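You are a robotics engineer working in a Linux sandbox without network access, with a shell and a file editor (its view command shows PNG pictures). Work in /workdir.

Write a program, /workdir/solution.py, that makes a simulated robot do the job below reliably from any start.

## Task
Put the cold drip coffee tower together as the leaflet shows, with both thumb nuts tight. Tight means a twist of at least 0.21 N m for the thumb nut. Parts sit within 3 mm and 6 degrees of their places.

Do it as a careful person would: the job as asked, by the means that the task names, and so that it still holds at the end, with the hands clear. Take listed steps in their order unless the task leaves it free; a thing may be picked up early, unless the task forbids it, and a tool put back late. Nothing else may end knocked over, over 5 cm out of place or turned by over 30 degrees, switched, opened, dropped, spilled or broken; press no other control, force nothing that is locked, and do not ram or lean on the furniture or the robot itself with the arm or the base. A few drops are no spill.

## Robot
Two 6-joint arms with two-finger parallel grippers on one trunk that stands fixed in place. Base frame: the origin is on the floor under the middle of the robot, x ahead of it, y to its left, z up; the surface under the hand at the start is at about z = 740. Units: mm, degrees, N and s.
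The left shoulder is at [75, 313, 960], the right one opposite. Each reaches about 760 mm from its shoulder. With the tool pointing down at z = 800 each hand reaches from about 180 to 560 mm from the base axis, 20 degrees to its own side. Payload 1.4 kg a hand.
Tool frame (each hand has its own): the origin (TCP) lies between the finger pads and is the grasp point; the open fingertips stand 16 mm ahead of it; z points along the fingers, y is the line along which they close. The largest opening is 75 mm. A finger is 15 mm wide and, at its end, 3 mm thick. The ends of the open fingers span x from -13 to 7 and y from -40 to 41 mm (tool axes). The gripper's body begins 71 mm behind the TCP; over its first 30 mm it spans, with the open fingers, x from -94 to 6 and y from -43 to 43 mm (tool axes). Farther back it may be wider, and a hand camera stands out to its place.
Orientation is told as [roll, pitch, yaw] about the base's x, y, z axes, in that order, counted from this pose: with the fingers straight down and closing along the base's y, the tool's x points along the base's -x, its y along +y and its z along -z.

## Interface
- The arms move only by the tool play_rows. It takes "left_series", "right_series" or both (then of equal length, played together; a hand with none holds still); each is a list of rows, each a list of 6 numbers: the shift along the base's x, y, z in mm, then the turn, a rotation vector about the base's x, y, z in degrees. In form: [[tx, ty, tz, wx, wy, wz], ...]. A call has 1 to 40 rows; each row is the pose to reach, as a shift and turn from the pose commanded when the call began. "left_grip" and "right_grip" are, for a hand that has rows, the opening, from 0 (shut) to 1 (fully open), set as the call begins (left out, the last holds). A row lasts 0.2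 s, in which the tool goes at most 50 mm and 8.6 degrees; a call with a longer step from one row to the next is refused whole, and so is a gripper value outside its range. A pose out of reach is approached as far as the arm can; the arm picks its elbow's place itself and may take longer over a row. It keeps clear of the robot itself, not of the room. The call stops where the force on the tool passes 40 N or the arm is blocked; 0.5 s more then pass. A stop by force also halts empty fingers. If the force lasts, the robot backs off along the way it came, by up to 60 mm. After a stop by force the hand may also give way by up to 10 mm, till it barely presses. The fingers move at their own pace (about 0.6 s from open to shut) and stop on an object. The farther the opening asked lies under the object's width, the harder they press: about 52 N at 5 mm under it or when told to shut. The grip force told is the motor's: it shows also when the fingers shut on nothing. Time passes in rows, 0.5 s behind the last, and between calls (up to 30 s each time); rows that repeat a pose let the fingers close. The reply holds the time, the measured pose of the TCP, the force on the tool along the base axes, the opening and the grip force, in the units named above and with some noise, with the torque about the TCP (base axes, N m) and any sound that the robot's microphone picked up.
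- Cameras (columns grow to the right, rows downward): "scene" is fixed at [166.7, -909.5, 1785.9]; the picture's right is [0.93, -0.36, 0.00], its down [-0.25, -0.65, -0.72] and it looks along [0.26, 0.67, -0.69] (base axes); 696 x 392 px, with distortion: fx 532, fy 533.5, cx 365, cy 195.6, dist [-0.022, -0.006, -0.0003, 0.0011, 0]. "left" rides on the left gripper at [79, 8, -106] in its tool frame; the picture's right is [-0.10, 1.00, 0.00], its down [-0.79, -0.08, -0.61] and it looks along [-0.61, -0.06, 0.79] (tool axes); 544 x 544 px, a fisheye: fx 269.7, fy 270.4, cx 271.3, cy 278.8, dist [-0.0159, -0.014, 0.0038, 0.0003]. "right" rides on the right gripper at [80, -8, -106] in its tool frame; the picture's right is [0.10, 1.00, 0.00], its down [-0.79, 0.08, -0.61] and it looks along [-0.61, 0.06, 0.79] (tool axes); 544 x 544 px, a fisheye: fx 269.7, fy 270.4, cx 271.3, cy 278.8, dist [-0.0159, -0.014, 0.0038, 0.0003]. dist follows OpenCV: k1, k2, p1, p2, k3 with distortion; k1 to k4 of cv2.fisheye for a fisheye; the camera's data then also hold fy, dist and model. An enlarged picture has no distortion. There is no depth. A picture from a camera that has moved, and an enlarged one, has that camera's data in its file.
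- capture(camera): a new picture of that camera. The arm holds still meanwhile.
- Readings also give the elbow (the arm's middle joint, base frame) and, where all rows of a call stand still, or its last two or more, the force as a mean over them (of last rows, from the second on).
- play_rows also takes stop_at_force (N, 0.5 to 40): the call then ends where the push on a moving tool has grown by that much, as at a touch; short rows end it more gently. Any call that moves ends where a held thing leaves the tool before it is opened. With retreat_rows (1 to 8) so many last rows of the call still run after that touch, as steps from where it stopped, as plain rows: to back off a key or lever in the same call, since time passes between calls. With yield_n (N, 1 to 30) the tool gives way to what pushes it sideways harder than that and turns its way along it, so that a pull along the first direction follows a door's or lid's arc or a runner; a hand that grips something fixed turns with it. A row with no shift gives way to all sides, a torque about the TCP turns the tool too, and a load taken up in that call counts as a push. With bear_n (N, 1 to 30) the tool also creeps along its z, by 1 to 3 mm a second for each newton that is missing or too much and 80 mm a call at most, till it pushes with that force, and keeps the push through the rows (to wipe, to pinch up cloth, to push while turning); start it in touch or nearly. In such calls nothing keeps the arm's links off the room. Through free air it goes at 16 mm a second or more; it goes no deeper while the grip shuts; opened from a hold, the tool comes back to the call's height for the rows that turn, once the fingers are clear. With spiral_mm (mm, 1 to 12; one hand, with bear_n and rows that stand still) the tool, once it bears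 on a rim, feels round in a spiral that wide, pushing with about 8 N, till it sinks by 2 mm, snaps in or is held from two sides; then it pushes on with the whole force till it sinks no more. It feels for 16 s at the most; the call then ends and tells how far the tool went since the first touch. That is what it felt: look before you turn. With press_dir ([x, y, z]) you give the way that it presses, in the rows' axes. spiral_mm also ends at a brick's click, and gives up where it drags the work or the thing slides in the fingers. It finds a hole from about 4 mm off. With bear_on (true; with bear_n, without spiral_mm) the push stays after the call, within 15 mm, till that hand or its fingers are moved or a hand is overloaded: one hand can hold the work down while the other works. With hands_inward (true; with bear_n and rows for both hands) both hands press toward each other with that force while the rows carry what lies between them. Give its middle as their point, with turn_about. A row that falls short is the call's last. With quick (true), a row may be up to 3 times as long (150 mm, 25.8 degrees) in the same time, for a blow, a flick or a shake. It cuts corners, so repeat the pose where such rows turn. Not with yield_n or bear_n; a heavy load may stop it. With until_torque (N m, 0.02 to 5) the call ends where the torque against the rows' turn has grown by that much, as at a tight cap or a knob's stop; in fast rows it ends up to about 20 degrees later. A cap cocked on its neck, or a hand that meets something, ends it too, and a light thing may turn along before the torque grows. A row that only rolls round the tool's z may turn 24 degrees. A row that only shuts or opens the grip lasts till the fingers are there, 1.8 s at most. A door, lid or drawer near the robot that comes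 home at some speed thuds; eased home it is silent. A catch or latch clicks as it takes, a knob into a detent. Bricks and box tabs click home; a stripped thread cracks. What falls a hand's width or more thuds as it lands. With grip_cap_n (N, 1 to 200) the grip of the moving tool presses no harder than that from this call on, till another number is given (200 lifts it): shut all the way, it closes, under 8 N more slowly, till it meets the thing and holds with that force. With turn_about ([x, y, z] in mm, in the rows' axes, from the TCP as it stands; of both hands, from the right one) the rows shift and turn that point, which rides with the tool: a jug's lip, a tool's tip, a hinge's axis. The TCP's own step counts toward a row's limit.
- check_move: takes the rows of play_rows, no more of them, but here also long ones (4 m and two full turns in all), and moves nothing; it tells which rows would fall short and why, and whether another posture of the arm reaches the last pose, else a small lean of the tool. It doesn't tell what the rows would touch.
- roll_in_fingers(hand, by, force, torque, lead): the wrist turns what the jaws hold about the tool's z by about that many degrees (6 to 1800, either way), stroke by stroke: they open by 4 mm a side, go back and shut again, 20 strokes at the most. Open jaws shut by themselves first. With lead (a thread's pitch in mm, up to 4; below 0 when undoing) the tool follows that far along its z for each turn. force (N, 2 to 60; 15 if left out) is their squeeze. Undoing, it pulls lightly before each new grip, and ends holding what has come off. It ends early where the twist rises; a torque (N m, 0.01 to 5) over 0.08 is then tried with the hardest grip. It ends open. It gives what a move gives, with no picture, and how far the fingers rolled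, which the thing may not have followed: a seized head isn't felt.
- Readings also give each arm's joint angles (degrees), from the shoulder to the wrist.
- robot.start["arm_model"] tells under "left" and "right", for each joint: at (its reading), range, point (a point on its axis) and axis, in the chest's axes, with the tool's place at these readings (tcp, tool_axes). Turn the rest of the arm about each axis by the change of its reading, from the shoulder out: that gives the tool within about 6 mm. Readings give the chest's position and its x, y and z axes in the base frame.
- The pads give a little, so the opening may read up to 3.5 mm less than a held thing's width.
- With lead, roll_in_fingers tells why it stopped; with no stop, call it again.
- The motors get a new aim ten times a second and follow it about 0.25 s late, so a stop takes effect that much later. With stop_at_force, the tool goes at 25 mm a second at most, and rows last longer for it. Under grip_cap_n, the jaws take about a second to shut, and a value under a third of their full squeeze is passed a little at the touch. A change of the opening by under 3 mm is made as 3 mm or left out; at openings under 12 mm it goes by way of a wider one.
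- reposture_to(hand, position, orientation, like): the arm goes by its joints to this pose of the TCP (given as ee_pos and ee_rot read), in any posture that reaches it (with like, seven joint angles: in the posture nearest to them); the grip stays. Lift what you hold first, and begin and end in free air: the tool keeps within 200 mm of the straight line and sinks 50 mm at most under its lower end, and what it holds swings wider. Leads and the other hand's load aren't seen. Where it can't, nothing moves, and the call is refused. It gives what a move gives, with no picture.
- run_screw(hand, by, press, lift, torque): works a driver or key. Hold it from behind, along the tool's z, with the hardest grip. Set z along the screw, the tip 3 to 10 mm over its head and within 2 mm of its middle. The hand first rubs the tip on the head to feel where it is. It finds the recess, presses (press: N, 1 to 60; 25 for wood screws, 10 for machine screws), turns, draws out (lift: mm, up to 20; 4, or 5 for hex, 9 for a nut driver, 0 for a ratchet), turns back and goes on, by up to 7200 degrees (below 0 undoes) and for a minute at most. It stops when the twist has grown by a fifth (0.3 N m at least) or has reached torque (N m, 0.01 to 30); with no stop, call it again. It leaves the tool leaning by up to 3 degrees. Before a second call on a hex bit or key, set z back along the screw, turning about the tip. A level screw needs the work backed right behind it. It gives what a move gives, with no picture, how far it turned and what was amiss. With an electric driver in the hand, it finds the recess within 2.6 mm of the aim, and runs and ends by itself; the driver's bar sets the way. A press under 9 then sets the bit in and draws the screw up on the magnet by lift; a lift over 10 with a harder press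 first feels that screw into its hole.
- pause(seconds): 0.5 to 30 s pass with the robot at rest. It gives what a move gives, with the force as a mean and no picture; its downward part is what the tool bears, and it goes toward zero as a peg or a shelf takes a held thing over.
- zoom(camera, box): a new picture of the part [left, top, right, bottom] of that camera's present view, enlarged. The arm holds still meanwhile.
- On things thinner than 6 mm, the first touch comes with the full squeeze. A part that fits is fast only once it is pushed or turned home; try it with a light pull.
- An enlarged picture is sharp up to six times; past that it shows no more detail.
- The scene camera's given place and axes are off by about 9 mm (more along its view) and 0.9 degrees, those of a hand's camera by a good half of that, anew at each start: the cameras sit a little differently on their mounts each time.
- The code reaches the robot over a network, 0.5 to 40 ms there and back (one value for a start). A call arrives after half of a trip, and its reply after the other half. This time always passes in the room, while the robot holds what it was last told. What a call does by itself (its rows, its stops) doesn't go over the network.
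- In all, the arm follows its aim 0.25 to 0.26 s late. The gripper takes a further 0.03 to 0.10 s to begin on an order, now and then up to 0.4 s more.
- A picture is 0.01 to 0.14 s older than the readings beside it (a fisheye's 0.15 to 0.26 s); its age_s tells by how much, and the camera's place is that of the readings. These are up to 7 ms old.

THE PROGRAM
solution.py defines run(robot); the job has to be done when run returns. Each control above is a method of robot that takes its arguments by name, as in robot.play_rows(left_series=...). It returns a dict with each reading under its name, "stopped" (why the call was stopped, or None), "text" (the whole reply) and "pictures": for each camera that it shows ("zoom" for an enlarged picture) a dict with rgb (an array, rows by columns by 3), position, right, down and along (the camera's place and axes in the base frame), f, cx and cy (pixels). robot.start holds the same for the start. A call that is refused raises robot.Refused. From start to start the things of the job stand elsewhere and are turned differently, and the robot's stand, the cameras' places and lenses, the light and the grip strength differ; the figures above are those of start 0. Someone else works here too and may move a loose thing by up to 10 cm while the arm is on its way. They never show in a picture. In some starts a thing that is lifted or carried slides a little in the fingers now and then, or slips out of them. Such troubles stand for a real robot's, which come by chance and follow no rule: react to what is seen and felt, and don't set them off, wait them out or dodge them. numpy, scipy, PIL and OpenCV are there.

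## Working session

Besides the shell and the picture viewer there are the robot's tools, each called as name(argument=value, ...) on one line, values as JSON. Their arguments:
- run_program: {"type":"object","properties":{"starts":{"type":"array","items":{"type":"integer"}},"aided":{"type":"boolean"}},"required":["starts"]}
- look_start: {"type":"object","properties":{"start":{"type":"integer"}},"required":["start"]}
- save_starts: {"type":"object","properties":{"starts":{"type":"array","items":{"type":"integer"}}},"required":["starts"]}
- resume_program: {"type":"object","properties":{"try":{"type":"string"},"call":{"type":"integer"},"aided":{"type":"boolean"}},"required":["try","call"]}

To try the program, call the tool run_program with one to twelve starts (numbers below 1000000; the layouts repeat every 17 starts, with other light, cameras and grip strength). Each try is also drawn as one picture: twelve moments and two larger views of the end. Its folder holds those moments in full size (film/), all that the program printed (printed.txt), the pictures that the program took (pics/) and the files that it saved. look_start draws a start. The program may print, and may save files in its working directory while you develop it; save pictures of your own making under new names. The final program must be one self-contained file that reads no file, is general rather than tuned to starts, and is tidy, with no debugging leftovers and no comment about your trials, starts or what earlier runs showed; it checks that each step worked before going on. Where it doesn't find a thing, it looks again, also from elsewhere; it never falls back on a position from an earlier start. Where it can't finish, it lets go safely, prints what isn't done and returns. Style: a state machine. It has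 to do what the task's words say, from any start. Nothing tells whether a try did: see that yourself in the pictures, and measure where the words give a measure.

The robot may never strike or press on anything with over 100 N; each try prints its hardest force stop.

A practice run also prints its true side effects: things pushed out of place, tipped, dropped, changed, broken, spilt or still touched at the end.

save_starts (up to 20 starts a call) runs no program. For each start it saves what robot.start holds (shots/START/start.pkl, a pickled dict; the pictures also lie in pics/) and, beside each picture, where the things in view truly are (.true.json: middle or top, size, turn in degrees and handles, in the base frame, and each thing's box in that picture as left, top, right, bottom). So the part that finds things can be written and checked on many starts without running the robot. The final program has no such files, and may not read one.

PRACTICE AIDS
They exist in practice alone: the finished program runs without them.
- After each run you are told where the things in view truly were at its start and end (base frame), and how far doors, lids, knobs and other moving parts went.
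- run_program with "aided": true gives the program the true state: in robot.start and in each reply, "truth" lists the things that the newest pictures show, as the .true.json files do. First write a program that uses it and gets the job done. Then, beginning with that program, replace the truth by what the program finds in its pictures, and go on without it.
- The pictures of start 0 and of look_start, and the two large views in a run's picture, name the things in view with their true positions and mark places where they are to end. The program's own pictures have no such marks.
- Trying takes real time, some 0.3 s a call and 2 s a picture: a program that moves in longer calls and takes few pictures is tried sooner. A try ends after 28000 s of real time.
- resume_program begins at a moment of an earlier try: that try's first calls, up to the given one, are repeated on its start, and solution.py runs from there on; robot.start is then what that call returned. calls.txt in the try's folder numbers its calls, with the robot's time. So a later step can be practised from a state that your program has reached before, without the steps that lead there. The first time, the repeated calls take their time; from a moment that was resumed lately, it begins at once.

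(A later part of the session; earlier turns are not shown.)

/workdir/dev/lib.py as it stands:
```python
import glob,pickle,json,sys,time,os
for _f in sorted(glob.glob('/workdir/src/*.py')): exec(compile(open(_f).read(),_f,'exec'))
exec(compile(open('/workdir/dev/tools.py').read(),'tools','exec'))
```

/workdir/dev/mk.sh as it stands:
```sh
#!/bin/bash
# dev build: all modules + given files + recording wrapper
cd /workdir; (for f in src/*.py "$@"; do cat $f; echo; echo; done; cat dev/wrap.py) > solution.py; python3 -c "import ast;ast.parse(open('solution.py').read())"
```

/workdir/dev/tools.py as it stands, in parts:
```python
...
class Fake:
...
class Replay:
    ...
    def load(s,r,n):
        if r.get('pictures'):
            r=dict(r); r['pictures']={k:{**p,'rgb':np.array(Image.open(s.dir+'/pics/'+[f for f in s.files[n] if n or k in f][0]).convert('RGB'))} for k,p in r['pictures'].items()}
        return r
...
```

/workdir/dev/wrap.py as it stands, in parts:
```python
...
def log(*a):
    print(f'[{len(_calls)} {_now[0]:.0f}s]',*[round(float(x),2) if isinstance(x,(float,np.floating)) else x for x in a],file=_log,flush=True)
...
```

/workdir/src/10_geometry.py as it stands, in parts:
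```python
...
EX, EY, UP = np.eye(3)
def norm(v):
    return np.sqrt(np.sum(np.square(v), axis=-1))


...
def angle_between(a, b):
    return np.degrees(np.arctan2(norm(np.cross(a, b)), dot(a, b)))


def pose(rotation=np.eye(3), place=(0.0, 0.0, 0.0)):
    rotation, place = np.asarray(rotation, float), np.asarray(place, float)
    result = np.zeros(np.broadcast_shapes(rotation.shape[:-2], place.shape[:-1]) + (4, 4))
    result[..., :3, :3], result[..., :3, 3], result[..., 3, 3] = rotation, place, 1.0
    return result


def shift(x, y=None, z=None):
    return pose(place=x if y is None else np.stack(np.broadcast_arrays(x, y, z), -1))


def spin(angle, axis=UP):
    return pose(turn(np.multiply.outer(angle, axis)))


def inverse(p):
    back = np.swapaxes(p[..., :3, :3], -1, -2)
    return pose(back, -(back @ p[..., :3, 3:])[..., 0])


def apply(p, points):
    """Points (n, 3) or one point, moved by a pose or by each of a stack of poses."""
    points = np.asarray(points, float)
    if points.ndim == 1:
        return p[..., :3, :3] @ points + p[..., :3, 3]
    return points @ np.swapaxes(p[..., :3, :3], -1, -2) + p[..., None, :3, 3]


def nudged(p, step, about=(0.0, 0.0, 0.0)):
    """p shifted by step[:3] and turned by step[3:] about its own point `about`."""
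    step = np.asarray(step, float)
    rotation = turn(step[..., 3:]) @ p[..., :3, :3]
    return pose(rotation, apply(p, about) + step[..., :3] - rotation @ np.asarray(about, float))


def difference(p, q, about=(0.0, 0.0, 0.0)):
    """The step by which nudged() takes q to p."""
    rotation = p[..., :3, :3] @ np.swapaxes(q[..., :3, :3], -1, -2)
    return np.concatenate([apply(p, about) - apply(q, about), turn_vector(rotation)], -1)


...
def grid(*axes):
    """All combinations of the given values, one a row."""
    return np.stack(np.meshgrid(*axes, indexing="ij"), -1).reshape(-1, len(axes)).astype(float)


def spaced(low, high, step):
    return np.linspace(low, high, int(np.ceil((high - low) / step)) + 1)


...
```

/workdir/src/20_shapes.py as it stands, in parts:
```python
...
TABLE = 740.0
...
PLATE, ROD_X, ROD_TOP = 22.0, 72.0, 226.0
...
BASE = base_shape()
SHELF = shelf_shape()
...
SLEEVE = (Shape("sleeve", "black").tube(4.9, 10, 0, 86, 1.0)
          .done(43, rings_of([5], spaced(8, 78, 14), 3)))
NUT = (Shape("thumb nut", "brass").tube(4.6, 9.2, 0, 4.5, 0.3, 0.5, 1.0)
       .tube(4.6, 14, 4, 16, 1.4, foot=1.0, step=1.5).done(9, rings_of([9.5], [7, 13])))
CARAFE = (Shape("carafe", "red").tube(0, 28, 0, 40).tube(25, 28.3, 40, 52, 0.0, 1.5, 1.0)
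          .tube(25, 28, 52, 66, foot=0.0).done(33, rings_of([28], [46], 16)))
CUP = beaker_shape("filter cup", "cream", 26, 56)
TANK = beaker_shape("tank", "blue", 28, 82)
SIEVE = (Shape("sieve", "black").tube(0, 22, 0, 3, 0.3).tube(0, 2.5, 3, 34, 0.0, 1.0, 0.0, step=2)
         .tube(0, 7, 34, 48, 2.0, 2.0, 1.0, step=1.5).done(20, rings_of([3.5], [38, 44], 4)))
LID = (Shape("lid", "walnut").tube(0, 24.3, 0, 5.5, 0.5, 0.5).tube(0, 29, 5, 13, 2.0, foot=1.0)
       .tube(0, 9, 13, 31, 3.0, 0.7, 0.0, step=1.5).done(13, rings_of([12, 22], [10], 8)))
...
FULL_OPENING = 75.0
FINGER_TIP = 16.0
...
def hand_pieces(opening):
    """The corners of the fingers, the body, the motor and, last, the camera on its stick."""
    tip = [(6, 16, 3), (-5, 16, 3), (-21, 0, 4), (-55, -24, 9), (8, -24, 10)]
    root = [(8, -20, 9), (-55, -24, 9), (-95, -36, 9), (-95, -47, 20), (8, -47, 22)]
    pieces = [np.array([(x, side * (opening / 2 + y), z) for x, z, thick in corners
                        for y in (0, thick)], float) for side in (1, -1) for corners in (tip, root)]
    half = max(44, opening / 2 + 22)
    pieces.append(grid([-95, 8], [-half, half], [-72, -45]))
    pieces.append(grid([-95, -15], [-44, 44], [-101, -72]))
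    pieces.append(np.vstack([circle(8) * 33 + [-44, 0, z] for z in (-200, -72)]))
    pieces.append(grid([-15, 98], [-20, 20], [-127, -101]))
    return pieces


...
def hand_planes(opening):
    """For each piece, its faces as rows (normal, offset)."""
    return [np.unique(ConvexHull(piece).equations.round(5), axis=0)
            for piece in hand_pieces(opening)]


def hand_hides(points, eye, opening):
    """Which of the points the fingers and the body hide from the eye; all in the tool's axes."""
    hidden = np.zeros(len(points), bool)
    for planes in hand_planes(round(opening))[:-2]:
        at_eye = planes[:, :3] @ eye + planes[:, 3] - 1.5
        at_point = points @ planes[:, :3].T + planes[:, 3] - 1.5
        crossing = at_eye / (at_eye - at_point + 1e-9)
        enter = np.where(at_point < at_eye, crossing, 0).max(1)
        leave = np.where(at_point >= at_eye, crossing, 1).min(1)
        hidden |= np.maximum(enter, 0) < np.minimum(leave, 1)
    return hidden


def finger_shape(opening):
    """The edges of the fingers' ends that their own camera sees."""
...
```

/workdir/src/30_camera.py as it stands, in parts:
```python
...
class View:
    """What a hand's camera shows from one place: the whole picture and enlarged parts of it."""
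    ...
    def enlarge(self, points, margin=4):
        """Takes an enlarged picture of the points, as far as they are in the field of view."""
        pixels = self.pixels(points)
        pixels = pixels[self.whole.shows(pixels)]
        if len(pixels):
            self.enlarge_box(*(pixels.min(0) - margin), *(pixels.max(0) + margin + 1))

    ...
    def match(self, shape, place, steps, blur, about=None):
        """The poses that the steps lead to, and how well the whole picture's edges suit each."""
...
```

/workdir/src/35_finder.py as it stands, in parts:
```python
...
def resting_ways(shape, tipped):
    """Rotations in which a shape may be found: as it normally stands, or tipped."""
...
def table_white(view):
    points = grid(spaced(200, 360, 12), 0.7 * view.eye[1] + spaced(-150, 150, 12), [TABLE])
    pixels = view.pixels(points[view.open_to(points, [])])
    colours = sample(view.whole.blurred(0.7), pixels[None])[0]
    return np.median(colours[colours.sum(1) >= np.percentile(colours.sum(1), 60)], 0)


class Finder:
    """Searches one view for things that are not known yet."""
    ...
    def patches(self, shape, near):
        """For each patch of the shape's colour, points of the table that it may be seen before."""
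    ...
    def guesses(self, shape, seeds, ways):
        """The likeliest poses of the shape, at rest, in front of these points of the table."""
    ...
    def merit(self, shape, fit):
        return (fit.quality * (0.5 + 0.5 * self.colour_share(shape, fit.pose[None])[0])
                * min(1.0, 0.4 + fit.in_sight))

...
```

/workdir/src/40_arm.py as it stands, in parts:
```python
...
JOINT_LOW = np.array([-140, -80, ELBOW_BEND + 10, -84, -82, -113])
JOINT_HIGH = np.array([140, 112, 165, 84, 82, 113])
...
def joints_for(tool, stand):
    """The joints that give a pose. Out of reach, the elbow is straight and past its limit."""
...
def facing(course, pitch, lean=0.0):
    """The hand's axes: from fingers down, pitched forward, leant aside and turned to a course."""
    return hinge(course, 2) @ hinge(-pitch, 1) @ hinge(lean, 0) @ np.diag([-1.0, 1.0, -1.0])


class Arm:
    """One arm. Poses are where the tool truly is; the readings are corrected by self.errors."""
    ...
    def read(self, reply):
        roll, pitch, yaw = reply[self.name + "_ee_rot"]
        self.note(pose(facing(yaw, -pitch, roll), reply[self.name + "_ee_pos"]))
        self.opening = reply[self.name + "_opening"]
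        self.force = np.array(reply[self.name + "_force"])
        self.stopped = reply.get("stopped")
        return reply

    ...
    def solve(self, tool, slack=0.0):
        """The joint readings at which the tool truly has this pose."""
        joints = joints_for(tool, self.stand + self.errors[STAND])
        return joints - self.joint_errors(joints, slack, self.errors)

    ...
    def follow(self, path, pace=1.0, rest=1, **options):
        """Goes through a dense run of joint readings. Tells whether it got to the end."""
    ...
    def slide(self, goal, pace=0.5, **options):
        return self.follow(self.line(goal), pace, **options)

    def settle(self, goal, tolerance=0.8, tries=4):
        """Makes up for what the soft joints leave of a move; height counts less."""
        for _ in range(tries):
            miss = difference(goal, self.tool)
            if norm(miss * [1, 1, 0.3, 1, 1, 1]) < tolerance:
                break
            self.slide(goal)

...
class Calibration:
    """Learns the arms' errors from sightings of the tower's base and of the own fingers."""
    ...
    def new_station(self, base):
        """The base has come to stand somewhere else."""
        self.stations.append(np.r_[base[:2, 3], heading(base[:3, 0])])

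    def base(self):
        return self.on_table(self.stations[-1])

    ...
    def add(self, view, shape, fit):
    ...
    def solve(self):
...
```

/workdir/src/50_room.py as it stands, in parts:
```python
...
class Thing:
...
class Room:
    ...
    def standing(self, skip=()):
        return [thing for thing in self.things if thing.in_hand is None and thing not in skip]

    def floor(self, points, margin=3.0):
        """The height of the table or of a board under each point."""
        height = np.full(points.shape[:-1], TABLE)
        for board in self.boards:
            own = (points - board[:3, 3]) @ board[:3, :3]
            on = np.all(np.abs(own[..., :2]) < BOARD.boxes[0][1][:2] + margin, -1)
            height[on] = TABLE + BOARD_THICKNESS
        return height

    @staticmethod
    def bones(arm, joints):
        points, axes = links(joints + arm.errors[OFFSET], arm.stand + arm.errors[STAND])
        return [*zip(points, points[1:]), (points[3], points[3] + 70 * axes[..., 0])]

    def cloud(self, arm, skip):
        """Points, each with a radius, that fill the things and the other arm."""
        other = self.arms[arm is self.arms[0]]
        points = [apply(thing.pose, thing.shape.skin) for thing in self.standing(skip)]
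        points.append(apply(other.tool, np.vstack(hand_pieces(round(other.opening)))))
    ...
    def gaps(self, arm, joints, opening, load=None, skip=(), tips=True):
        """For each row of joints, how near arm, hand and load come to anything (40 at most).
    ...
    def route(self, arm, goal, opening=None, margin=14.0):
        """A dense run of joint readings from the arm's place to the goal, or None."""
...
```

View /workdir/dev/m2.png

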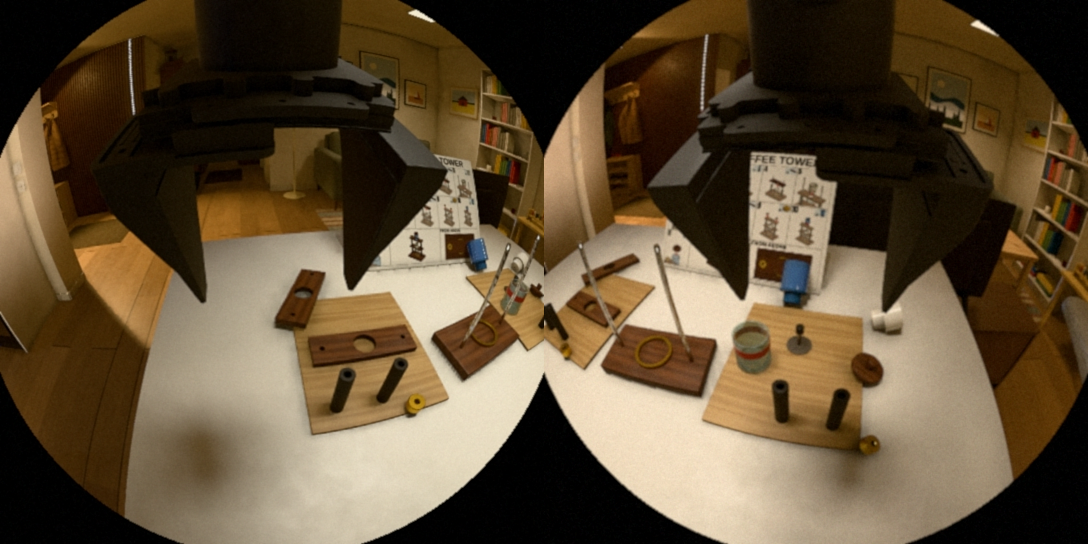

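```bash
cd /workdir; python3 - <<'E'
import re
p='src/20_shapes.py'; s=open(p).read()
s=s.replace('''    pieces.append(grid([-15, 98], [-20, 20], [-127, -101]))
''','''    pieces.append(grid([-15, 72], [-14, 14], [-122, -109]))
    pieces.append(grid([72, 98], [-20, 20], [-127, -101]))
''').replace("the motor and, last, the camera on its stick.","the motor, the camera's stick and the camera.").replace("hand_planes(round(opening))[:-2]","hand_planes(round(opening))[:-3]")
open(p,'w').write(s)
E
cat > src/55_grips.py <<'E'
# ----------------------------------------------------------------------------------------------
# Grips, and choosing one that suits both the place where a thing is and where it is to go.
# ----------------------------------------------------------------------------------------------

Grip = namedtuple("Grip", "pose width opening cost")
Plan = namedtuple("Plan", "cost arm grip take put goal")
Goal = namedtuple("Goal", "pose lift")


def grip_at(point, course, pitch, width, cost, depth=10.0, spare=22.0):
    """A grip that has the thing's point between the pads, depth ahead of the tool's origin."""
    tool = pose(facing(course, pitch), point) @ shift(0, 0, -depth)
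    return Grip(tool, width, min(width + spare, FULL_OPENING), cost)


def grips_across(height, width, pitches, best, depth=10.0, cost=0.0):
    return [grip_at(UP * height, 0, pitch, width, cost + abs(pitch - best) / 30, depth)
            for pitch in pitches]


GRIPS = {
    BASE: [grip_at([ROD_X, 0, 110], side + off, pitch, 8, abs(off) / 15 + abs(pitch - 70) / 30, 0, 30)
           for side in (90, -90) for off in (-30, -15, 0, 15, 30) for pitch in (70, 80)],
    SLEEVE: grips_across(68, 20, range(0, 81, 8), 56, 3),
    CARAFE: grips_across(46, 56, range(0, 71, 10), 40, 5),
    CUP: grips_across(41, 52, range(-20, 141, 10), 45, 5),
    TANK: grips_across(56, 56, range(-20, 141, 10), 50, 5),
    SIEVE: grips_across(42, 14, range(0, 61, 10), 30, 9),
    LID: grips_across(24, 18, range(0, 71, 10), 45),
    NUT: grips_across(9.5, 28, [0], 0) + grips_across(10, 28, range(15, 166, 15), 45, cost=1),
    SHELF: [grip_at([-43, 0, 8], 0, pitch, 56, pitch / 10) for pitch in (0, 6)],
}


def turns_of(shape):
    """The turns that leave a shape as it is."""
    return spin(np.arange(0, 360, 10 if shape.round else 180))


def strain(joints):
    """Grows as the joints come near the ends of their ranges."""
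    room = np.minimum(joints - JOINT_LOW, JOINT_HIGH - joints)
    crooked = (joints[..., 4] / 70) ** 2 + (joints[..., 5] / 130) ** 2
    return np.where(room.min(-1) > 1, (6 / (room.clip(0) + 3)).sum(-1) + crooked, np.inf)


def drawn_back(tool, distance):
    return tool @ shift(0, 0, -np.asarray(distance, float))


class Planner:
    def __init__(self, room):
        self.room = room

    def ways_to(self, arm, thing, grip, place, lift, taking):
        """The cheapest pose of the hand for a grip on the thing at a place, and its cost."""
        shape, room = thing.shape, self.room
        tools = place @ turns_of(shape) @ grip.pose
        back = stand_off(grip)
        ways = np.stack([tools, drawn_back(tools, back / 2), drawn_back(tools, back)]
                        + [shift(UP * lift * share) @ tools for share in (0.33, 0.66, 1)], 1)
        joints = arm.solve(ways)
        costs = strain(joints).max(1)
        best = np.inf, None
        for i in np.argsort(costs):
            if costs[i] >= best[0]:
                break
            gap = min(room.gaps(arm, joints[i, :3], grip.opening, skip=[thing], tips=False).min(),
                      room.gaps(arm, joints[i, 3:], grip.width, skip=[thing], tips=False).min(),
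                      3 * room.tip_height(tools[i], grip) + 4)
            if gap > 2 and costs[i] + 12 / gap < best[0]:
                best = costs[i] + 12 / gap, tools[i]
        return best

    def plan(self, thing, goals, grips, arms):
        """The best way to bring the thing to one of the goals in one grip, or None."""
        best = None
        for arm in arms:
            for grip in sorted(grips, key=lambda grip: grip.cost):
                if best and grip.cost + 2 > best.cost:
                    break
                taking, take = self.ways_to(arm, thing, grip, thing.pose, 40, True)
                for goal in goals if take is not None else []:
                    putting, put = self.ways_to(arm, thing, grip, goal.pose, goal.lift, False)
                    cost = grip.cost + taking + putting
                    if put is not None and (best is None or cost < best.cost):
                        best = Plan(cost, arm, grip, take, put, goal)
        return best


def stand_off(grip):
    return grip.width / 2 + 32
E
python3 - <<'E'
p='/workdir/src/50_room.py'; s=open(p).read()
s=s.replace('''    @staticmethod
    def bones''','''    def tip_height(self, tool, grip):
        """How far the fingertips stay above the table and the boards while they shut."""
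        tips = apply(tool, grid([-5, 6], spaced(-grip.opening / 2 - 3, grip.opening / 2 + 3, 12),
                                [FINGER_TIP]))
        return (tips[:, 2] - self.floor(tips)).min()

    @staticmethod
    def bones''')
open(p,'w').write(s)
E
cat > src/60_eyes.py <<'E'
# ----------------------------------------------------------------------------------------------
# Looking: keeps the room's things and the arms' errors up to date.
# ----------------------------------------------------------------------------------------------

class Eyes:
    def __init__(self, room):
        self.room, self.calibration = room, Calibration(room.arms)
        self.base = None

    def others(self, thing):
        """Shapes and poses of all that may stand in front of the thing."""
        held = [(arm.held, arm.tool @ arm.held.in_hand) for arm in self.room.arms if arm.held]
        return [(other.shape, place) for other, place in
                [(other, other.pose) for other in self.room.standing()] + held if other is not thing]

    def sight_fingers(self, view):
        shape = finger_shape(view.opening)
        for side in (1, -1):
            view.enlarge(apply(view.tool, shape.skin[shape.skin[:, 1] * side > 0]), 16)
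        steps = grid(spaced(-9, 9, 1), spaced(-9, 9, 1), spaced(-8, 8, 2)) @ view.camera[:3, :3].T
        places, support = view.match(shape, view.tool, np.hstack([steps, 0 * steps]), 0.7)
        fit = view.fit(shape, places[support.argmax()], (2.5, 1.5, 1, 0.7), view.tool,
                       [8, 8, 8, 0.3, 0.3, 0.3])
        log('fingers', view.arm.name, fit.quality, difference(fit.pose, view.tool))
        if fit.quality > 0.6:
            self.calibration.add(view, shape, fit)
        return fit.quality > 0.6

    def search_base(self, view):
        """The base's fit in a view, with nothing known of its place."""
        finder, fits = Finder(view, table_white(view), self.room.floor, []), []
        leans = grid([0], [0], [0], spaced(-6, 6, 0.6), spaced(-6, 6, 0.6), [0])
        for seeds in finder.patches(BASE, None):
            for guess in finder.guesses(BASE, seeds, resting_ways(BASE, False)):
                fit = view.fit(BASE, guess, (16, 10, 6), guess, [40, 40, 15, 2.5, 2.5, 10])
                places, support = view.match(BASE, fit.pose, leans, 1.0, UP * PLATE)
                fits.append(view.fit(BASE, places[support.argmax()], (6, 4, 3, 2)))
        best = max(fits, key=lambda fit: finder.merit(BASE, fit), default=None)
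        log('search base', view.arm.name, best and finder.merit(BASE, best))
        if best is None or finder.merit(BASE, best) < GOOD_FIT:
            return None
        self.enlarge_base(view, best.pose)
        return view.fit(BASE, best.pose, (3, 2, 1.2, 1))

    @staticmethod
    def enlarge_base(view, place):
        view.enlarge(apply(place, BASE.skin[BASE.skin[:, 2] < PLATE + 8]))
        for x in (-ROD_X, ROD_X):
            view.enlarge(apply(place, [[x, 0, ROD_TOP + 6], [x, 0, ROD_TOP - 70]]), 14)

    def learn_from_base(self, view, fit, moved):
        calibration = self.calibration
        if moved:
            calibration.new_station(fit.pose)
        if angle_between(fit.pose[:3, 0], calibration.base()[:3, 0]) > 90:
            fit = fit._replace(pose=fit.pose @ spin(180))
        calibration.add(view, BASE, fit)
        if self.base is None:
            self.base = Thing(BASE, calibration.base())
            self.room.things.append(self.base)
        self.base.pose = calibration.base()
        log('base', view.arm.name, fit.quality, fit.in_sight, calibration.stations[-1],
            difference(view.camera @ calibration.sightings[-1][5], self.base.pose, UP * ROD_TOP))

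    def refit(self, view, thing, expected, doubt, lean, about=None):
        """Fits a thing that is within about doubt mm and lean degrees of where it is expected."""
        shape, view.in_front = thing.shape, self.others(thing)
        starts = [expected]
        if doubt > 2:
            steps = grid(*[np.linspace(-doubt, doubt, 13)] * 2, [0], [0], [0],
                         [0] if shape.round else np.linspace(-1, 1, 5) * doubt * 40 / shape.radius)
            places, support = view.match(shape, expected, steps, 1.0)
            starts.append(places[support.argmax()])
        if shape is BASE:
            self.enlarge_base(view, starts[-1])
        else:
            view.enlarge(apply(starts[-1], shape.skin), 8)
        spread = [doubt, doubt, min(doubt, 3), lean, lean, max(lean, doubt / 2)]
        fits = [view.fit(shape, start, (4, 2.5, 1.5, 1, 0.7), expected, spread) for start in starts]
        return max(fits, key=lambda fit: fit.quality)
E
cat > dev/x3.py <<'E'
NAMES={'dripper base':BASE,'dripper shelf':SHELF,'pillar sleeve':SLEEVE,'thumb nut':NUT,'small carafe':CARAFE,'filter cup':CUP,'dripper tank':TANK,'coffee sieve':SIEVE,'knobbed lid':LID}
def seed(robot,room):
    seen=set()
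    for t in robot.start['truth']:
        k=(t['name'],tuple(t['centre']))
        if k in seen: continue
        seen.add(k)
        if 'board' in t['name']: room.boards.append(shift(*t['centre'][:2],740)@spin(t['yaw']))
        elif t['name'] in NAMES and NAMES[t['name']] is not BASE:
            S=NAMES[t['name']]; room.things.append(Thing(S,shift(t['centre'])@spin(t['yaw'])@shift(0,0,-S.height/2)))
def go(room,arm,tool,opening=None):
    path=room.route(arm,arm.solve(tool),opening)
    if path is None: log('no route'); raise RuntimeError('no route')
    return arm.follow(path,**({} if opening is None else {'opening':opening}))
def begin(robot):
    arms=[Arm(robot,'left'),Arm(robot,'right')]; room=Room(arms); eyes=Eyes(room); seed(robot,room)
    for a in arms:
        p=a.tool[:3,3]
        a.follow(np.linspace(a.joints,a.solve(pose(facing(0,20),[p[0]+10,p[1],1025])),12))
    for a in arms:
        for i,(x,y,c,p) in enumerate([(345,110,-15,20),(370,330,0,20)]):
            a.follow(np.linspace(a.joints,a.solve(pose(facing(c*a.side,p),[x,y*a.side,1020])),30))
            v=View(a)
            if i==0: eyes.sight_fingers(v)
            f=eyes.search_base(v)
            if f: eyes.learn_from_base(v,f,eyes.base is None)
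    return arms,room,eyes
def keep(name,obj): pickle.dump(obj,open(name,'wb'))
def run(robot):
    arms,room,eyes=begin(robot); pl=Planner(room); base=eyes.base
    p=pl.plan(base,[Goal(shift(300,0,TABLE)@spin(90),30)],GRIPS[BASE],arms)
    a=p.arm; other=arms[a is arms[0]]; log('plan',a.name,p.cost,a.solve(p.take),a.solve(p.put))
    go(room,a,drawn_back(p.take,50),p.grip.opening)
    v=View(a); f=eyes.refit(v,base,base.pose,5,1); log('near',f.quality,f.in_sight,difference(f.pose,base.pose))
    take=f.pose@inverse(base.pose)@p.take; eyes.learn_from_base(v,f,False)
    take=base.pose@min(turns_of(BASE)@p.grip.pose,key=lambda g:norm(difference(base.pose@g,take)))
    a.slide(take); a.settle(take); log('miss',difference(take,a.tool),a.force)
    a.grip(0); log('grip',a.opening,a.force,difference(take,a.tool))
    base.in_hand=inverse(a.tool)@base.pose; a.held=base
    a.slide(shift(0,0,35)@a.tool,0.3); log('lift',a.opening,a.force,difference(take,a.tool))
    for b in (a,other):
        v=View(b); f=eyes.refit(v,base,a.tool@base.in_hand,8,5); log('held',b.name,f.quality,difference(f.pose,a.tool@base.in_hand),f.pose[:3,3],f.pose[:3,2]*57)
        if b is a: base.in_hand=inverse(a.tool)@f.pose
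    goal=p.put@inverse(p.grip.pose); goal=min((goal,goal@spin(180)),key=lambda g:norm(difference(g@inverse(base.in_hand),p.put)))
    put=goal@inverse(base.in_hand)
    a.slide(shift(0,0,30)@put,0.4); log('over',a.opening,a.force,difference(put,a.tool))
    v=View(a); f=eyes.refit(v,base,a.tool@base.in_hand,8,5); log('held',f.quality,difference(f.pose,a.tool@base.in_hand))
    a.slide(shift(0,0,-2)@put,0.2); log('down',a.force,difference(put,a.tool))
    a.grip(p.grip.opening); base.pose=a.tool@base.in_hand; base.in_hand=a.held=None
    a.slide(drawn_back(a.tool,50))
    v=View(a); f=eyes.refit(v,base,goal,8,1); eyes.learn_from_base(v,f,True)
    View(other)
E
dev/mk.sh dev/x3.py
```

```text
(no output)
```

run_program(starts=[0], aided=true)

```text
start 0: the program ran to its end; ended at 48 s after 58 calls; force stops 0; side effects: none; picture: runs/009_start0/film.png
truly, at the start (base frame, mm): dripper base middle [457.0, -9.0, 853.0], turned 156.0 degrees; pillar sleeve middle [468.0, 311.0, 791.0], turned -89.0 degrees; pillar sleeve middle [451.0, -326.0, 791.0], turned -88.0 degrees; dripper shelf middle [708.0, 332.0, 753.0], turned 107.0 degrees; pillar sleeve middle [469.0, 241.0, 791.0], turned -89.0 degrees; pillar sleeve middle [449.0, -256.0, 791.0], turned -88.0 degrees; dripper shelf middle [569.0, 243.0, 754.0], turned -90.0 degrees; small carafe middle [560.0, -350.0, 781.0], turned -39.0 degrees; filter cup middle [541.0, -180.0, 776.0], turned -85.0 degrees; coffee sieve middle [589.0, -251.0, 772.0], turned -88.0 degrees; dripper tank middle [665.0, -161.0, 789.0], turned -121.0 degrees; knobbed lid middle [506.0, -262.0, 763.0], turned 4.0 degrees; thumb nut middle [447.0, 177.0, 756.0], turned 152.0 degrees; thumb nut middle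 [650.0, -234.0, 756.0], turned -11.0 degrees; dripper cup board middle [549.0, -253.0, 753.0], turned -88.0 degrees
truly, at the end (base frame, mm): dripper base middle [360.0, 16.0, 853.0], turned 123.0 degrees; pillar sleeve middle [468.0, 311.0, 791.0], turned -89.0 degrees; pillar sleeve middle [451.0, -326.0, 791.0], turned -88.0 degrees; dripper shelf middle [708.0, 332.0, 753.0], turned 107.0 degrees; pillar sleeve middle [469.0, 241.0, 791.0], turned -89.0 degrees; pillar sleeve middle [449.0, -256.0, 791.0], turned -88.0 degrees; dripper shelf middle [569.0, 243.0, 754.0], turned -90.0 degrees; small carafe middle [560.0, -350.0, 781.0], turned -39.0 degrees; filter cup middle [541.0, -180.0, 776.0], turned -85.0 degrees; coffee sieve middle [589.0, -251.0, 772.0], turned -88.0 degrees; dripper tank middle [665.0, -161.0, 789.0], turned -121.0 degrees; knobbed lid middle [506.0, -262.0, 763.0], turned 4.0 degrees; thumb nut middle [447.0, 177.0, 756.0], turned 152.0 degrees; thumb nut middle [650.0, -234.0, 756.0], turned -11.0 degrees; dripper frame board middle [569.0, 243.0, 753.0], turned -89.0 degrees; dripper cup board middle [549.0, -253.0, 753.0], turned -88.0 degrees
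```

```bash
cd /workdir; cat runs/009_start0/log.txt; ls runs/009_start0/film
```

```text
[6 7s] fingers left 0.87 [ 3.5  0.4  1.  -0.1  0.  -0.1]
[6 7s] search base left 0.67
[9 7s] base left 0.7 0.78 [460.   -2.6 158.5] [-0.  0. -0. -0. -0. -0.]
[11 12s] search base left 0.62
[14 12s] base left 0.65 1.0 [450.9  -9.8 155.7] [ 0.4 -0.3 -0.3  0.1  0.1 -0.1]
[18 16s] fingers right 0.87 [-2.2  0.8 -0.1  0.1 -0.   0.2]
[18 16s] search base right 0.72
[21 16s] base right 0.7 0.89 [446.8 -10.8 155.2] [-0.  0. -0. -0. -0. -0.]
[23 20s] search base right 0.68
[26 20s] base right 0.77 0.88 [447.1 -10.5 155.3] [ 0.2  0.  -0.1 -0.   0.   0.2]
[26 20s] plan right 9.85 [ 26.6  36.3 126.1 -50.5 -66.  -23.3] [ 71.   33.3 142.7 -77.1  40.8   9.5]
[31 27s] near 0.69 0.78 [-4.9  4.8 -0.9  1.   0.8  0.2]
[31 27s] base right 0.69 0.78 [446.2 -10.9 155.3] [-0.4  0.1  0.1  0.3 -0.   0. ]
[35 32s] miss [ 0.4 -0.1  1.   0.1 -0.1 -0. ] [ 1.1 -0.7  1.2]
[36 33s] grip 7.8 [-0.2 -1.  -0.2] [ 0.   0.6  3.1  0.4 -0.1  0.5]
[37 35s] lift 7.8 [ 1.7  1.4 -5.9] [ 2.   6.1 -8.6  3.4 -3.   2.6]
[41 35s] held right 0.43 [ 2.3  5.5 -0.2  2.6  0.4  4.4] [439.7 -18.7 749.6] [ 3.2  0.5 56.9]
[45 35s] held left 0.62 [-0.3  5.6 -4.9  1.9  0.1 -0.9] [439.5 -13.1 744.7] [ 3.3 -1.4 56.9]
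[46 43s] over 7.8 [-0.2 -0.9 -7.2] [13.3  7.7 -8.6  7.3 -2.3 -5.3]
[50 43s] held 0.39 [ 1.5 -0.2  0.   0.3 -0.8  1.6]
[51 46s] down [-1.4 -1.4 -2.8] [-6.2 -2.6 -6.6 -0.1  2.2  1.7]
[57 48s] base right 0.4 0.37 [302.7   0.3  87.2] [ 1.  -0.6 -0.2  0.2  0.5 -0.2]
00_0s.png
01_7s.png
02_7s.png
03_13s.png
04_20s.png
05_27s.png
06_27s.png
07_33s.png
08_43s.png
09_48s.png
10_48s.png
11_48s.png
```

View /workdir/runs/009_start0/film.png

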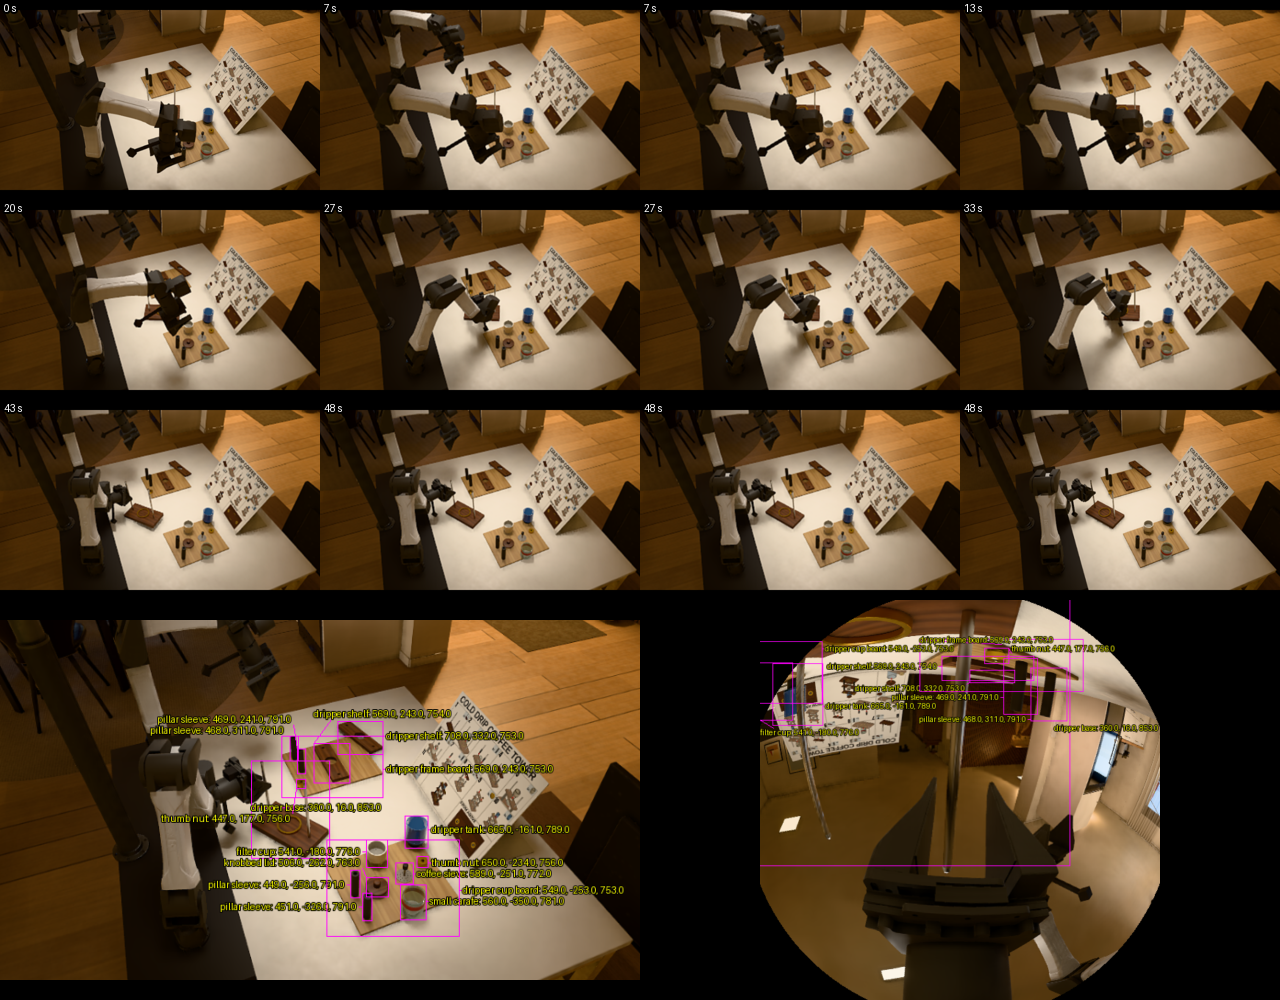

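```bash
cd /workdir
cat > dev/mv.py <<'E'
exec(open('dev/lib.py').read())
st,calls=pickle.load(open(f'runs/{sys.argv[1]}/calls.pkl','rb')); lo,hi=int(sys.argv[2]),int(sys.argv[3])
def rd(r,h): a,b,c=r[h+'_ee_rot']; return pose(facing(c,-b,a),r[h+'_ee_pos'])
last={h:rd(st,h) for h in('left','right')}; np.set_printoptions(precision=1)
for i,(n,k,r) in enumerate(calls,1):
    if isinstance(r,str) or 'left_ee_pos' not in r: continue
    for h in last:
        now=rd(r,h)
        if (h+'_series' in k or k.get('hand')==h) and lo<=i<=hi:
            S=np.array([60,300 if h=='left' else -300,960.]); rows=k.get(h+'_series',[[0]*6]); aim=nudged(last[h],rows[-1])
            print(i,h[0],len(rows),'cmd',np.array(rows[-1])[:3],'miss',difference(now,aim),'dq',joints_for(now,S)-joints_for(aim,S),'F',np.array(r[h+'_force']),r[h+'_opening'],r.get('stopped') or '')
        last[h]=now
E
python3 dev/mv.py 009_start0 1 60
```

```text
1 l 6 cmd [10.   0.  57.4] miss [ 0.8  0.1 -2.2 -0.2  0.5  0. ] dq [-0.3  0.5  0.  -0.1 -0.3 -0.3] F [-2.6 -2.2 -2.8] 74.9 
2 r 6 cmd [10.  -0.  58.4] miss [ 0.1 -0.8 -0.6  0.1  0.4  0.1] dq [-0.1  0.5 -0.3  0.3  0.1 -0.2] F [1.  0.8 1. ] 74.9 
3 l 14 cmd [  98.  -382.9   -2.8] miss [-0.8  1.   2.5  0.  -0.3 -0.2] dq [-0.  -0.4 -0.   0.2 -0.1  0.2] F [-0.5  0.1  0. ] 74.9 
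10 l 9 cmd [ 30.5 217.4  -0.3] miss [ 1.  -1.6 -0.9  0.  -0.1  0.1] dq [-0.4  0.1  0.1 -0.3 -0.2 -0.4] F [-2.   0.4 -0.1] 74.9 
15 r 12 cmd [ 51.3 323.8  -4.4] miss [ 0.2  0.2  0.7 -0.  -0.3 -0.2] dq [ 0.1 -0.1  0.  -0.1  0.3  0.3] F [-2.  -0.6 -1.2] 74.9 
22 r 9 cmd [  38.  -219.8    5.8] miss [-0.2  1.  -1.3 -0.3  0.3  0.2] dq [0.4 0.1 0.1 0.  0.4 0. ] F [ 0.9 -0.1  1.2] 74.9 
27 r 18 cmd [  10.2  304.9 -157.6] miss [ 1.5 -0.8  2.9  0.5  0.2 -0.2] dq [-0.3 -0.1  0.  -1.2 -0.3  1.4] F [-1.7 -0.8  1.7] 38.0 
32 r 6 cmd [-11.3  52.2 -10.7] miss [-1.8 -0.3 -0.8 -0.  -0.   0.4] dq [ 0.  -0.   0.1  0.2 -0.4 -0.4] F [-1.4  0.2  1.1] 38.0 
33 r 2 cmd [2.4 0.  0.8] miss [ 0.5  0.6  1.2  0.2 -0.3  0.3] dq [-0.   0.  -0.3  0.2 -0.3 -0.3] F [-0.7 -0.7  0.7] 38.0 
34 r 2 cmd [-0.1 -1.4 -1.5] miss [ 0.9  0.9  0.4 -0.  -0.   0. ] dq [ 0.1  0.  -0.3  0.3  0.1 -0. ] F [ 0.1 -0.4  0.6] 38.0 
35 r 2 cmd [-0.7 -1.1 -0.5] miss [-0.6  0.3 -0.9 -0.1  0.1  0. ] dq [ 0.1  0.1  0.  -0.   0.  -0. ] F [ 1.1 -0.7  1.2] 38.0 
36 r 2 cmd [0. 0. 0.] miss [ 0.1 -0.3 -2.  -0.3  0.  -0.4] dq [ 0.1  0.1  0.2  0.1  0.6 -0.2] F [-0.2 -1.  -0.2] 7.8 
37 r 6 cmd [ 0.1  0.  35. ] miss [ -0.5  -6.4 -23.9  -2.9   2.9  -2.4] dq [-0.2  1.9  0.8  1.6  2.5 -0.4] F [ 1.7  1.4 -5.9] 7.8 
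46 r 35 cmd [-84.2  63.8  21.5] miss [-12.9  -6.2 -21.9  -7.4   2.    5.3] dq [ 0.2 -0.7  1.7  4.8 -4.8 -2.6] F [-0.2 -0.9 -7.2] 7.8 
51 r 11 cmd [14.   6.  -9.8] miss [ 5.6  2.5  8.4  0.2 -2.  -1.7] dq [ 0.2  0.5 -1.5 -1.2  2.3 -1.9] F [-1.4 -1.4 -2.8] 7.8 
52 r 2 cmd [0. 0. 0.] miss [ 5.   6.6 25.3  3.4 -3.2 -0.7] dq [ 0.1 -0.8 -0.8 -4.7  1.2 -2.9] F [ 0.7 -0.1 -2.5] 37.7 
53 r 6 cmd [-46.4 -19.5   4.3] miss [33.8 15.6  6.6  1.6 -1.1 -0.4] dq [-5.   3.  -5.3 -1.2 -4.5 -2.1] F [ 1.   1.  -1.2] 37.7 
```

```bash
cd /workdir
cat > dev/t.py <<'E'
exec(open('dev/lib.py').read())
st=pickle.load(open('shots/0/start.pkl','rb')); arms=[Arm(Fake(st),h) for h in('left','right')]
steps=[(CARAFE,0,22,25),(SLEEVE,72,22,212),(SLEEVE,-72,22,212),(SHELF,0,108,126),(CUP,0,100,30),(SIEVE,0,124,42),(SLEEVE,72,120,114),(SLEEVE,-72,120,114),(SHELF,0,206,28),(NUT,72,218,16),(NUT,-72,218,16),(TANK,0,198,30),(LID,0,275,15)]
for x in (280,300,320,340,360):
    room=Room(arms); pl=Planner(room); B=shift(x,0,TABLE)@spin(90); base=Thing(BASE,B); room.things=[base]; print('x',x)
    for S,dx,z,lift in steps:
        X=B@shift(dx,0,z); t=Thing(S,X); out=[]; t0=time.time()
        for a in arms[:1]:
            r=[(pl.ways_to(a,t,g,X,lift,False)[0],round(angle_between(g.pose[:3,2],-UP))) for g in GRIPS[S]]
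            out.append(' '.join(f'{p}:{c:.1f}' for c,p in r if c<99))
        print('  ',S.name[:6],dx,out); room.things.append(t)
E
python3 dev/t.py | cut -c1-130
```

```text
x 280
   carafe 0 ['0:4.7 10:5.1']
   sleeve 72 ['72:4.3 80:5.1']
   sleeve -72 ['72:4.0']
   shelf 0 ['0:3.2 6:3.2']
   filter 0 ['20:3.7 10:3.8 0:2.7 10:2.4 20:2.7 30:2.6 40:2.8']
   sieve 0 ['0:3.7 10:3.2 20:3.0 30:3.1 40:3.2 50:3.2']
   sleeve 72 ['16:2.6 24:2.4 32:2.3 40:2.3 48:2.4 56:2.5 64:3.0 72:3.9 80:4.9']
   sleeve -72 ['24:2.6 32:2.3 40:2.3 48:2.3 56:2.3 64:2.4 72:2.6 80:3.0']
   shelf 0 ['']
   thumb  72 ['15:4.2 30:4.1 45:4.0 60:4.5 75:5.6']
   thumb  -72 ['15:4.9 30:4.1 45:4.0 60:4.3 75:4.5']
   tank 0 ['20:3.4 20:1.4 30:1.2 40:1.2 50:1.2 60:1.2 70:1.3 80:2.0 90:3.6']
   lid 0 ['20:3.1 30:2.1 40:2.0 50:1.9 60:1.9 70:1.8']
x 300
   carafe 0 ['0:4.8 10:5.3 20:2.8']
   sleeve 72 ['72:4.2 80:5.0']
   sleeve -72 ['72:3.8']
   shelf 0 ['6:3.3']
   filter 0 ['20:3.9 10:4.1 0:2.8 10:2.4 20:2.7 30:2.6 40:2.8']
   sieve 0 ['0:3.9 10:3.3 20:3.0 30:3.1 40:3.2 50:3.2 60:4.1']
   sleeve 72 ['16:2.6 24:2.4 32:2.3 40:2.3 48:2.3 56:2.5 64:2.8 72:3.7 80:4.5']
   sleeve -72 ['24:2.6 32:2.3 40:2.2 48:2.2 56:2.3 64:2.3 72:2.5 80:2.8']
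   shelf 0 ['']
   thumb  72 ['15:4.2 30:4.1 45:4.0 60:4.4 75:5.5']
   thumb  -72 ['15:5.3 30:4.1 45:4.0 60:4.3 75:4.4']
   tank 0 ['20:1.5 30:1.2 40:1.2 50:1.2 60:1.2 70:1.2 80:1.8 90:3.4']
   lid 0 ['30:2.0 40:2.0 50:1.9 60:1.9 70:1.8']
x 320
   carafe 0 ['0:4.9 10:5.7 20:2.8 30:2.8']
   sleeve 72 ['72:4.0 80:4.8']
   sleeve -72 ['72:3.2']
   shelf 0 ['6:3.5']
   filter 0 ['20:4.1 10:4.6 0:2.9 10:2.4 20:2.7 30:2.5 40:2.7 50:3.4']
   sieve 0 ['0:4.2 10:3.3 20:3.0 30:3.1 40:3.2 50:3.1 60:3.4']
   sleeve 72 ['16:2.7 24:2.4 32:2.3 40:2.3 48:2.3 56:2.4 64:2.7 72:3.5 80:4.2']
   sleeve -72 ['24:2.8 32:2.3 40:2.2 48:2.2 56:2.2 64:2.3 72:2.4 80:2.7']
   shelf 0 ['']
   thumb  72 ['15:4.3 30:4.1 45:4.0 60:4.3 75:5.2 90:8.4']
   thumb  -72 ['30:4.1 45:4.0 60:4.3 75:4.3']
   tank 0 ['20:1.5 30:1.2 40:1.2 50:1.2 60:1.2 70:1.2 80:1.7 90:3.1']
   lid 0 ['30:2.1 40:2.0 50:1.9 60:2.0 70:1.8']
x 340
   carafe 0 ['0:5.1 20:2.8 30:2.8 70:4.5']
   sleeve 72 ['72:3.9 80:4.4']
   sleeve -72 ['72:3.2']
   shelf 0 ['6:3.8']
   filter 0 ['20:4.5 10:4.8 0:3.3 10:2.4 20:2.7 30:2.5 40:2.6 50:2.7']
   sieve 0 ['0:4.4 10:3.4 20:3.0 30:3.1 40:3.1 50:3.1 60:3.3']
   sleeve 72 ['16:2.7 24:2.4 32:2.3 40:2.2 48:2.3 56:2.4 64:2.6 72:3.3 80:4.1']
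   sleeve -72 ['24:3.1 32:2.4 40:2.2 48:2.2 56:2.2 64:2.3 72:2.4 80:2.6']
   shelf 0 ['']
   thumb  72 ['15:4.3 30:4.1 45:3.9 60:4.2 75:5.0 90:7.9']
   thumb  -72 ['30:4.1 45:3.9 60:4.2 75:4.3 90:8.0']
   tank 0 ['20:1.6 30:1.2 40:1.2 50:1.2 60:1.1 70:1.2 80:1.6 90:2.9']
   lid 0 ['30:2.1 40:2.0 50:1.9 60:1.9 70:1.8']
x 360
   carafe 0 ['0:5.4 10:5.2 20:2.7 30:2.7 40:2.7 50:4.0 60:3.4 70:3.3']
   sleeve 72 ['72:3.7 80:4.2']
   sleeve -72 ['72:3.1']
   shelf 0 ['']
   filter 0 ['20:4.7 10:5.0 0:5.0 10:2.5 20:2.7 30:2.4 40:2.6 50:2.7 80:3.3']
   sieve 0 ['0:4.7 10:3.5 20:3.0 30:3.1 40:3.1 50:3.0 60:3.3']
   sleeve 72 ['16:2.9 24:2.4 32:2.3 40:2.2 48:2.3 56:2.3 64:2.5 72:3.1 80:3.7']
   sleeve -72 ['32:2.4 40:2.2 48:2.2 56:2.2 64:2.3 72:2.3 80:2.5']
   shelf 0 ['']
   thumb  72 ['15:4.3 30:4.0 45:3.9 60:4.2 75:4.8 90:7.0']
   thumb  -72 ['30:4.1 45:3.9 60:4.2 75:4.3']
   tank 0 ['20:1.7 30:1.2 40:1.2 50:1.2 60:1.1 70:1.2 80:1.5 90:2.7']
   lid 0 ['30:2.1 40:2.0 50:1.9 60:1.9 70:1.8']
```

```bash
cd /workdir; cat > dev/t.py <<'E'
exec(open('dev/lib.py').read())
st=pickle.load(open('shots/0/start.pkl','rb')); np.set_printoptions(precision=0)
print([j['range'] for j in st['arm_model']['left']['joints']] if 'joints' in st['arm_model']['left'] else st['arm_model']['left'])
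S=np.array([60,300,960.])
for z in (960,975,990,1005):
    print(z,[ (r,round(joints_for(pose(facing(0,0),[60+r,300,z]),S)[3],1)) for r in range(140,420,30)])
print(joints_for(pose(facing(0,0),[60+300,300,990]),S))
E
python3 dev/t.py | sed 's/np.float64//g' | cut -c1-900
```

```text
{'at': [-40.96, 4.29, 0.0, 102.9, 72.52, 90.51, -40.92], 'range': [[-148.0, 173.0], [-88.0, 118.0], [0.0, 0.0], [2.0, 175.0], [-88.0, 88.0], [2.0, 178.0], [-118.0, 118.0]], 'point': [[60.0, 300.0, -40.9], [75.1, 313.1, 0.0], [75.1, 313.1, 0.0], [90.0, 326.0, 263.3], [280.2, 491.1, 248.1], [310.3, 517.2, 174.3], [280.4, 491.7, 138.8]], 'axis': [[0.0, 0.0, -1.0], [-0.6555, 0.7552, 0.0], [0.0, 0.0, 0.0], [-0.6555, 0.7552, 0.0], [-0.6555, 0.7552, 0.0], [0.7552, 0.6555, 0.005], [0.002, -0.0099, 0.9999]], 'slides': [False, False, False, False, False, False, False], 'tcp': [236.1, 493.0, 7.9], 'tool_axes': [[-1.0, -0.0007, 0.002], [-0.0007, 1.0, 0.01], [-0.002, 0.0099, -0.9999]]}
960 [(140, (74.3)), (170, (72.3)), (200, (71.2)), (230, (70.9)), (260, (71.3)), (290, (72.6)), (320, (74.6)), (350, (77.6)), (380, (82.0)), (410, (88.8))]
975 [(140, (77.7)), (170, (75.8)), (200, (74.6)), (230, (74.3)), (260, (74.7)), (290, (75.9)), (320, (78.0)), (350, (81.1)), (380, (85.8)), (410, (93.7))]
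990 [(140, (81.1)), (170, (79.1)), (200, (78.0)), (230, (77.7)), (260, (78.1)), (290, (79.4)), (320, (81.5)), (350, (84.8)), (380, (89.9)), (410, (100.0))]
1005 [(140, (84.4)), (170, (82.5)), (200, (81.4)), (230, (81.1)), (260, (81.6)), (290, (82.9)), (320, (85.1)), (350, (88.7)), (380, (94.4)), (410, (109.6))]
[ 0. 16. 84. 80. -0.  0.]
```

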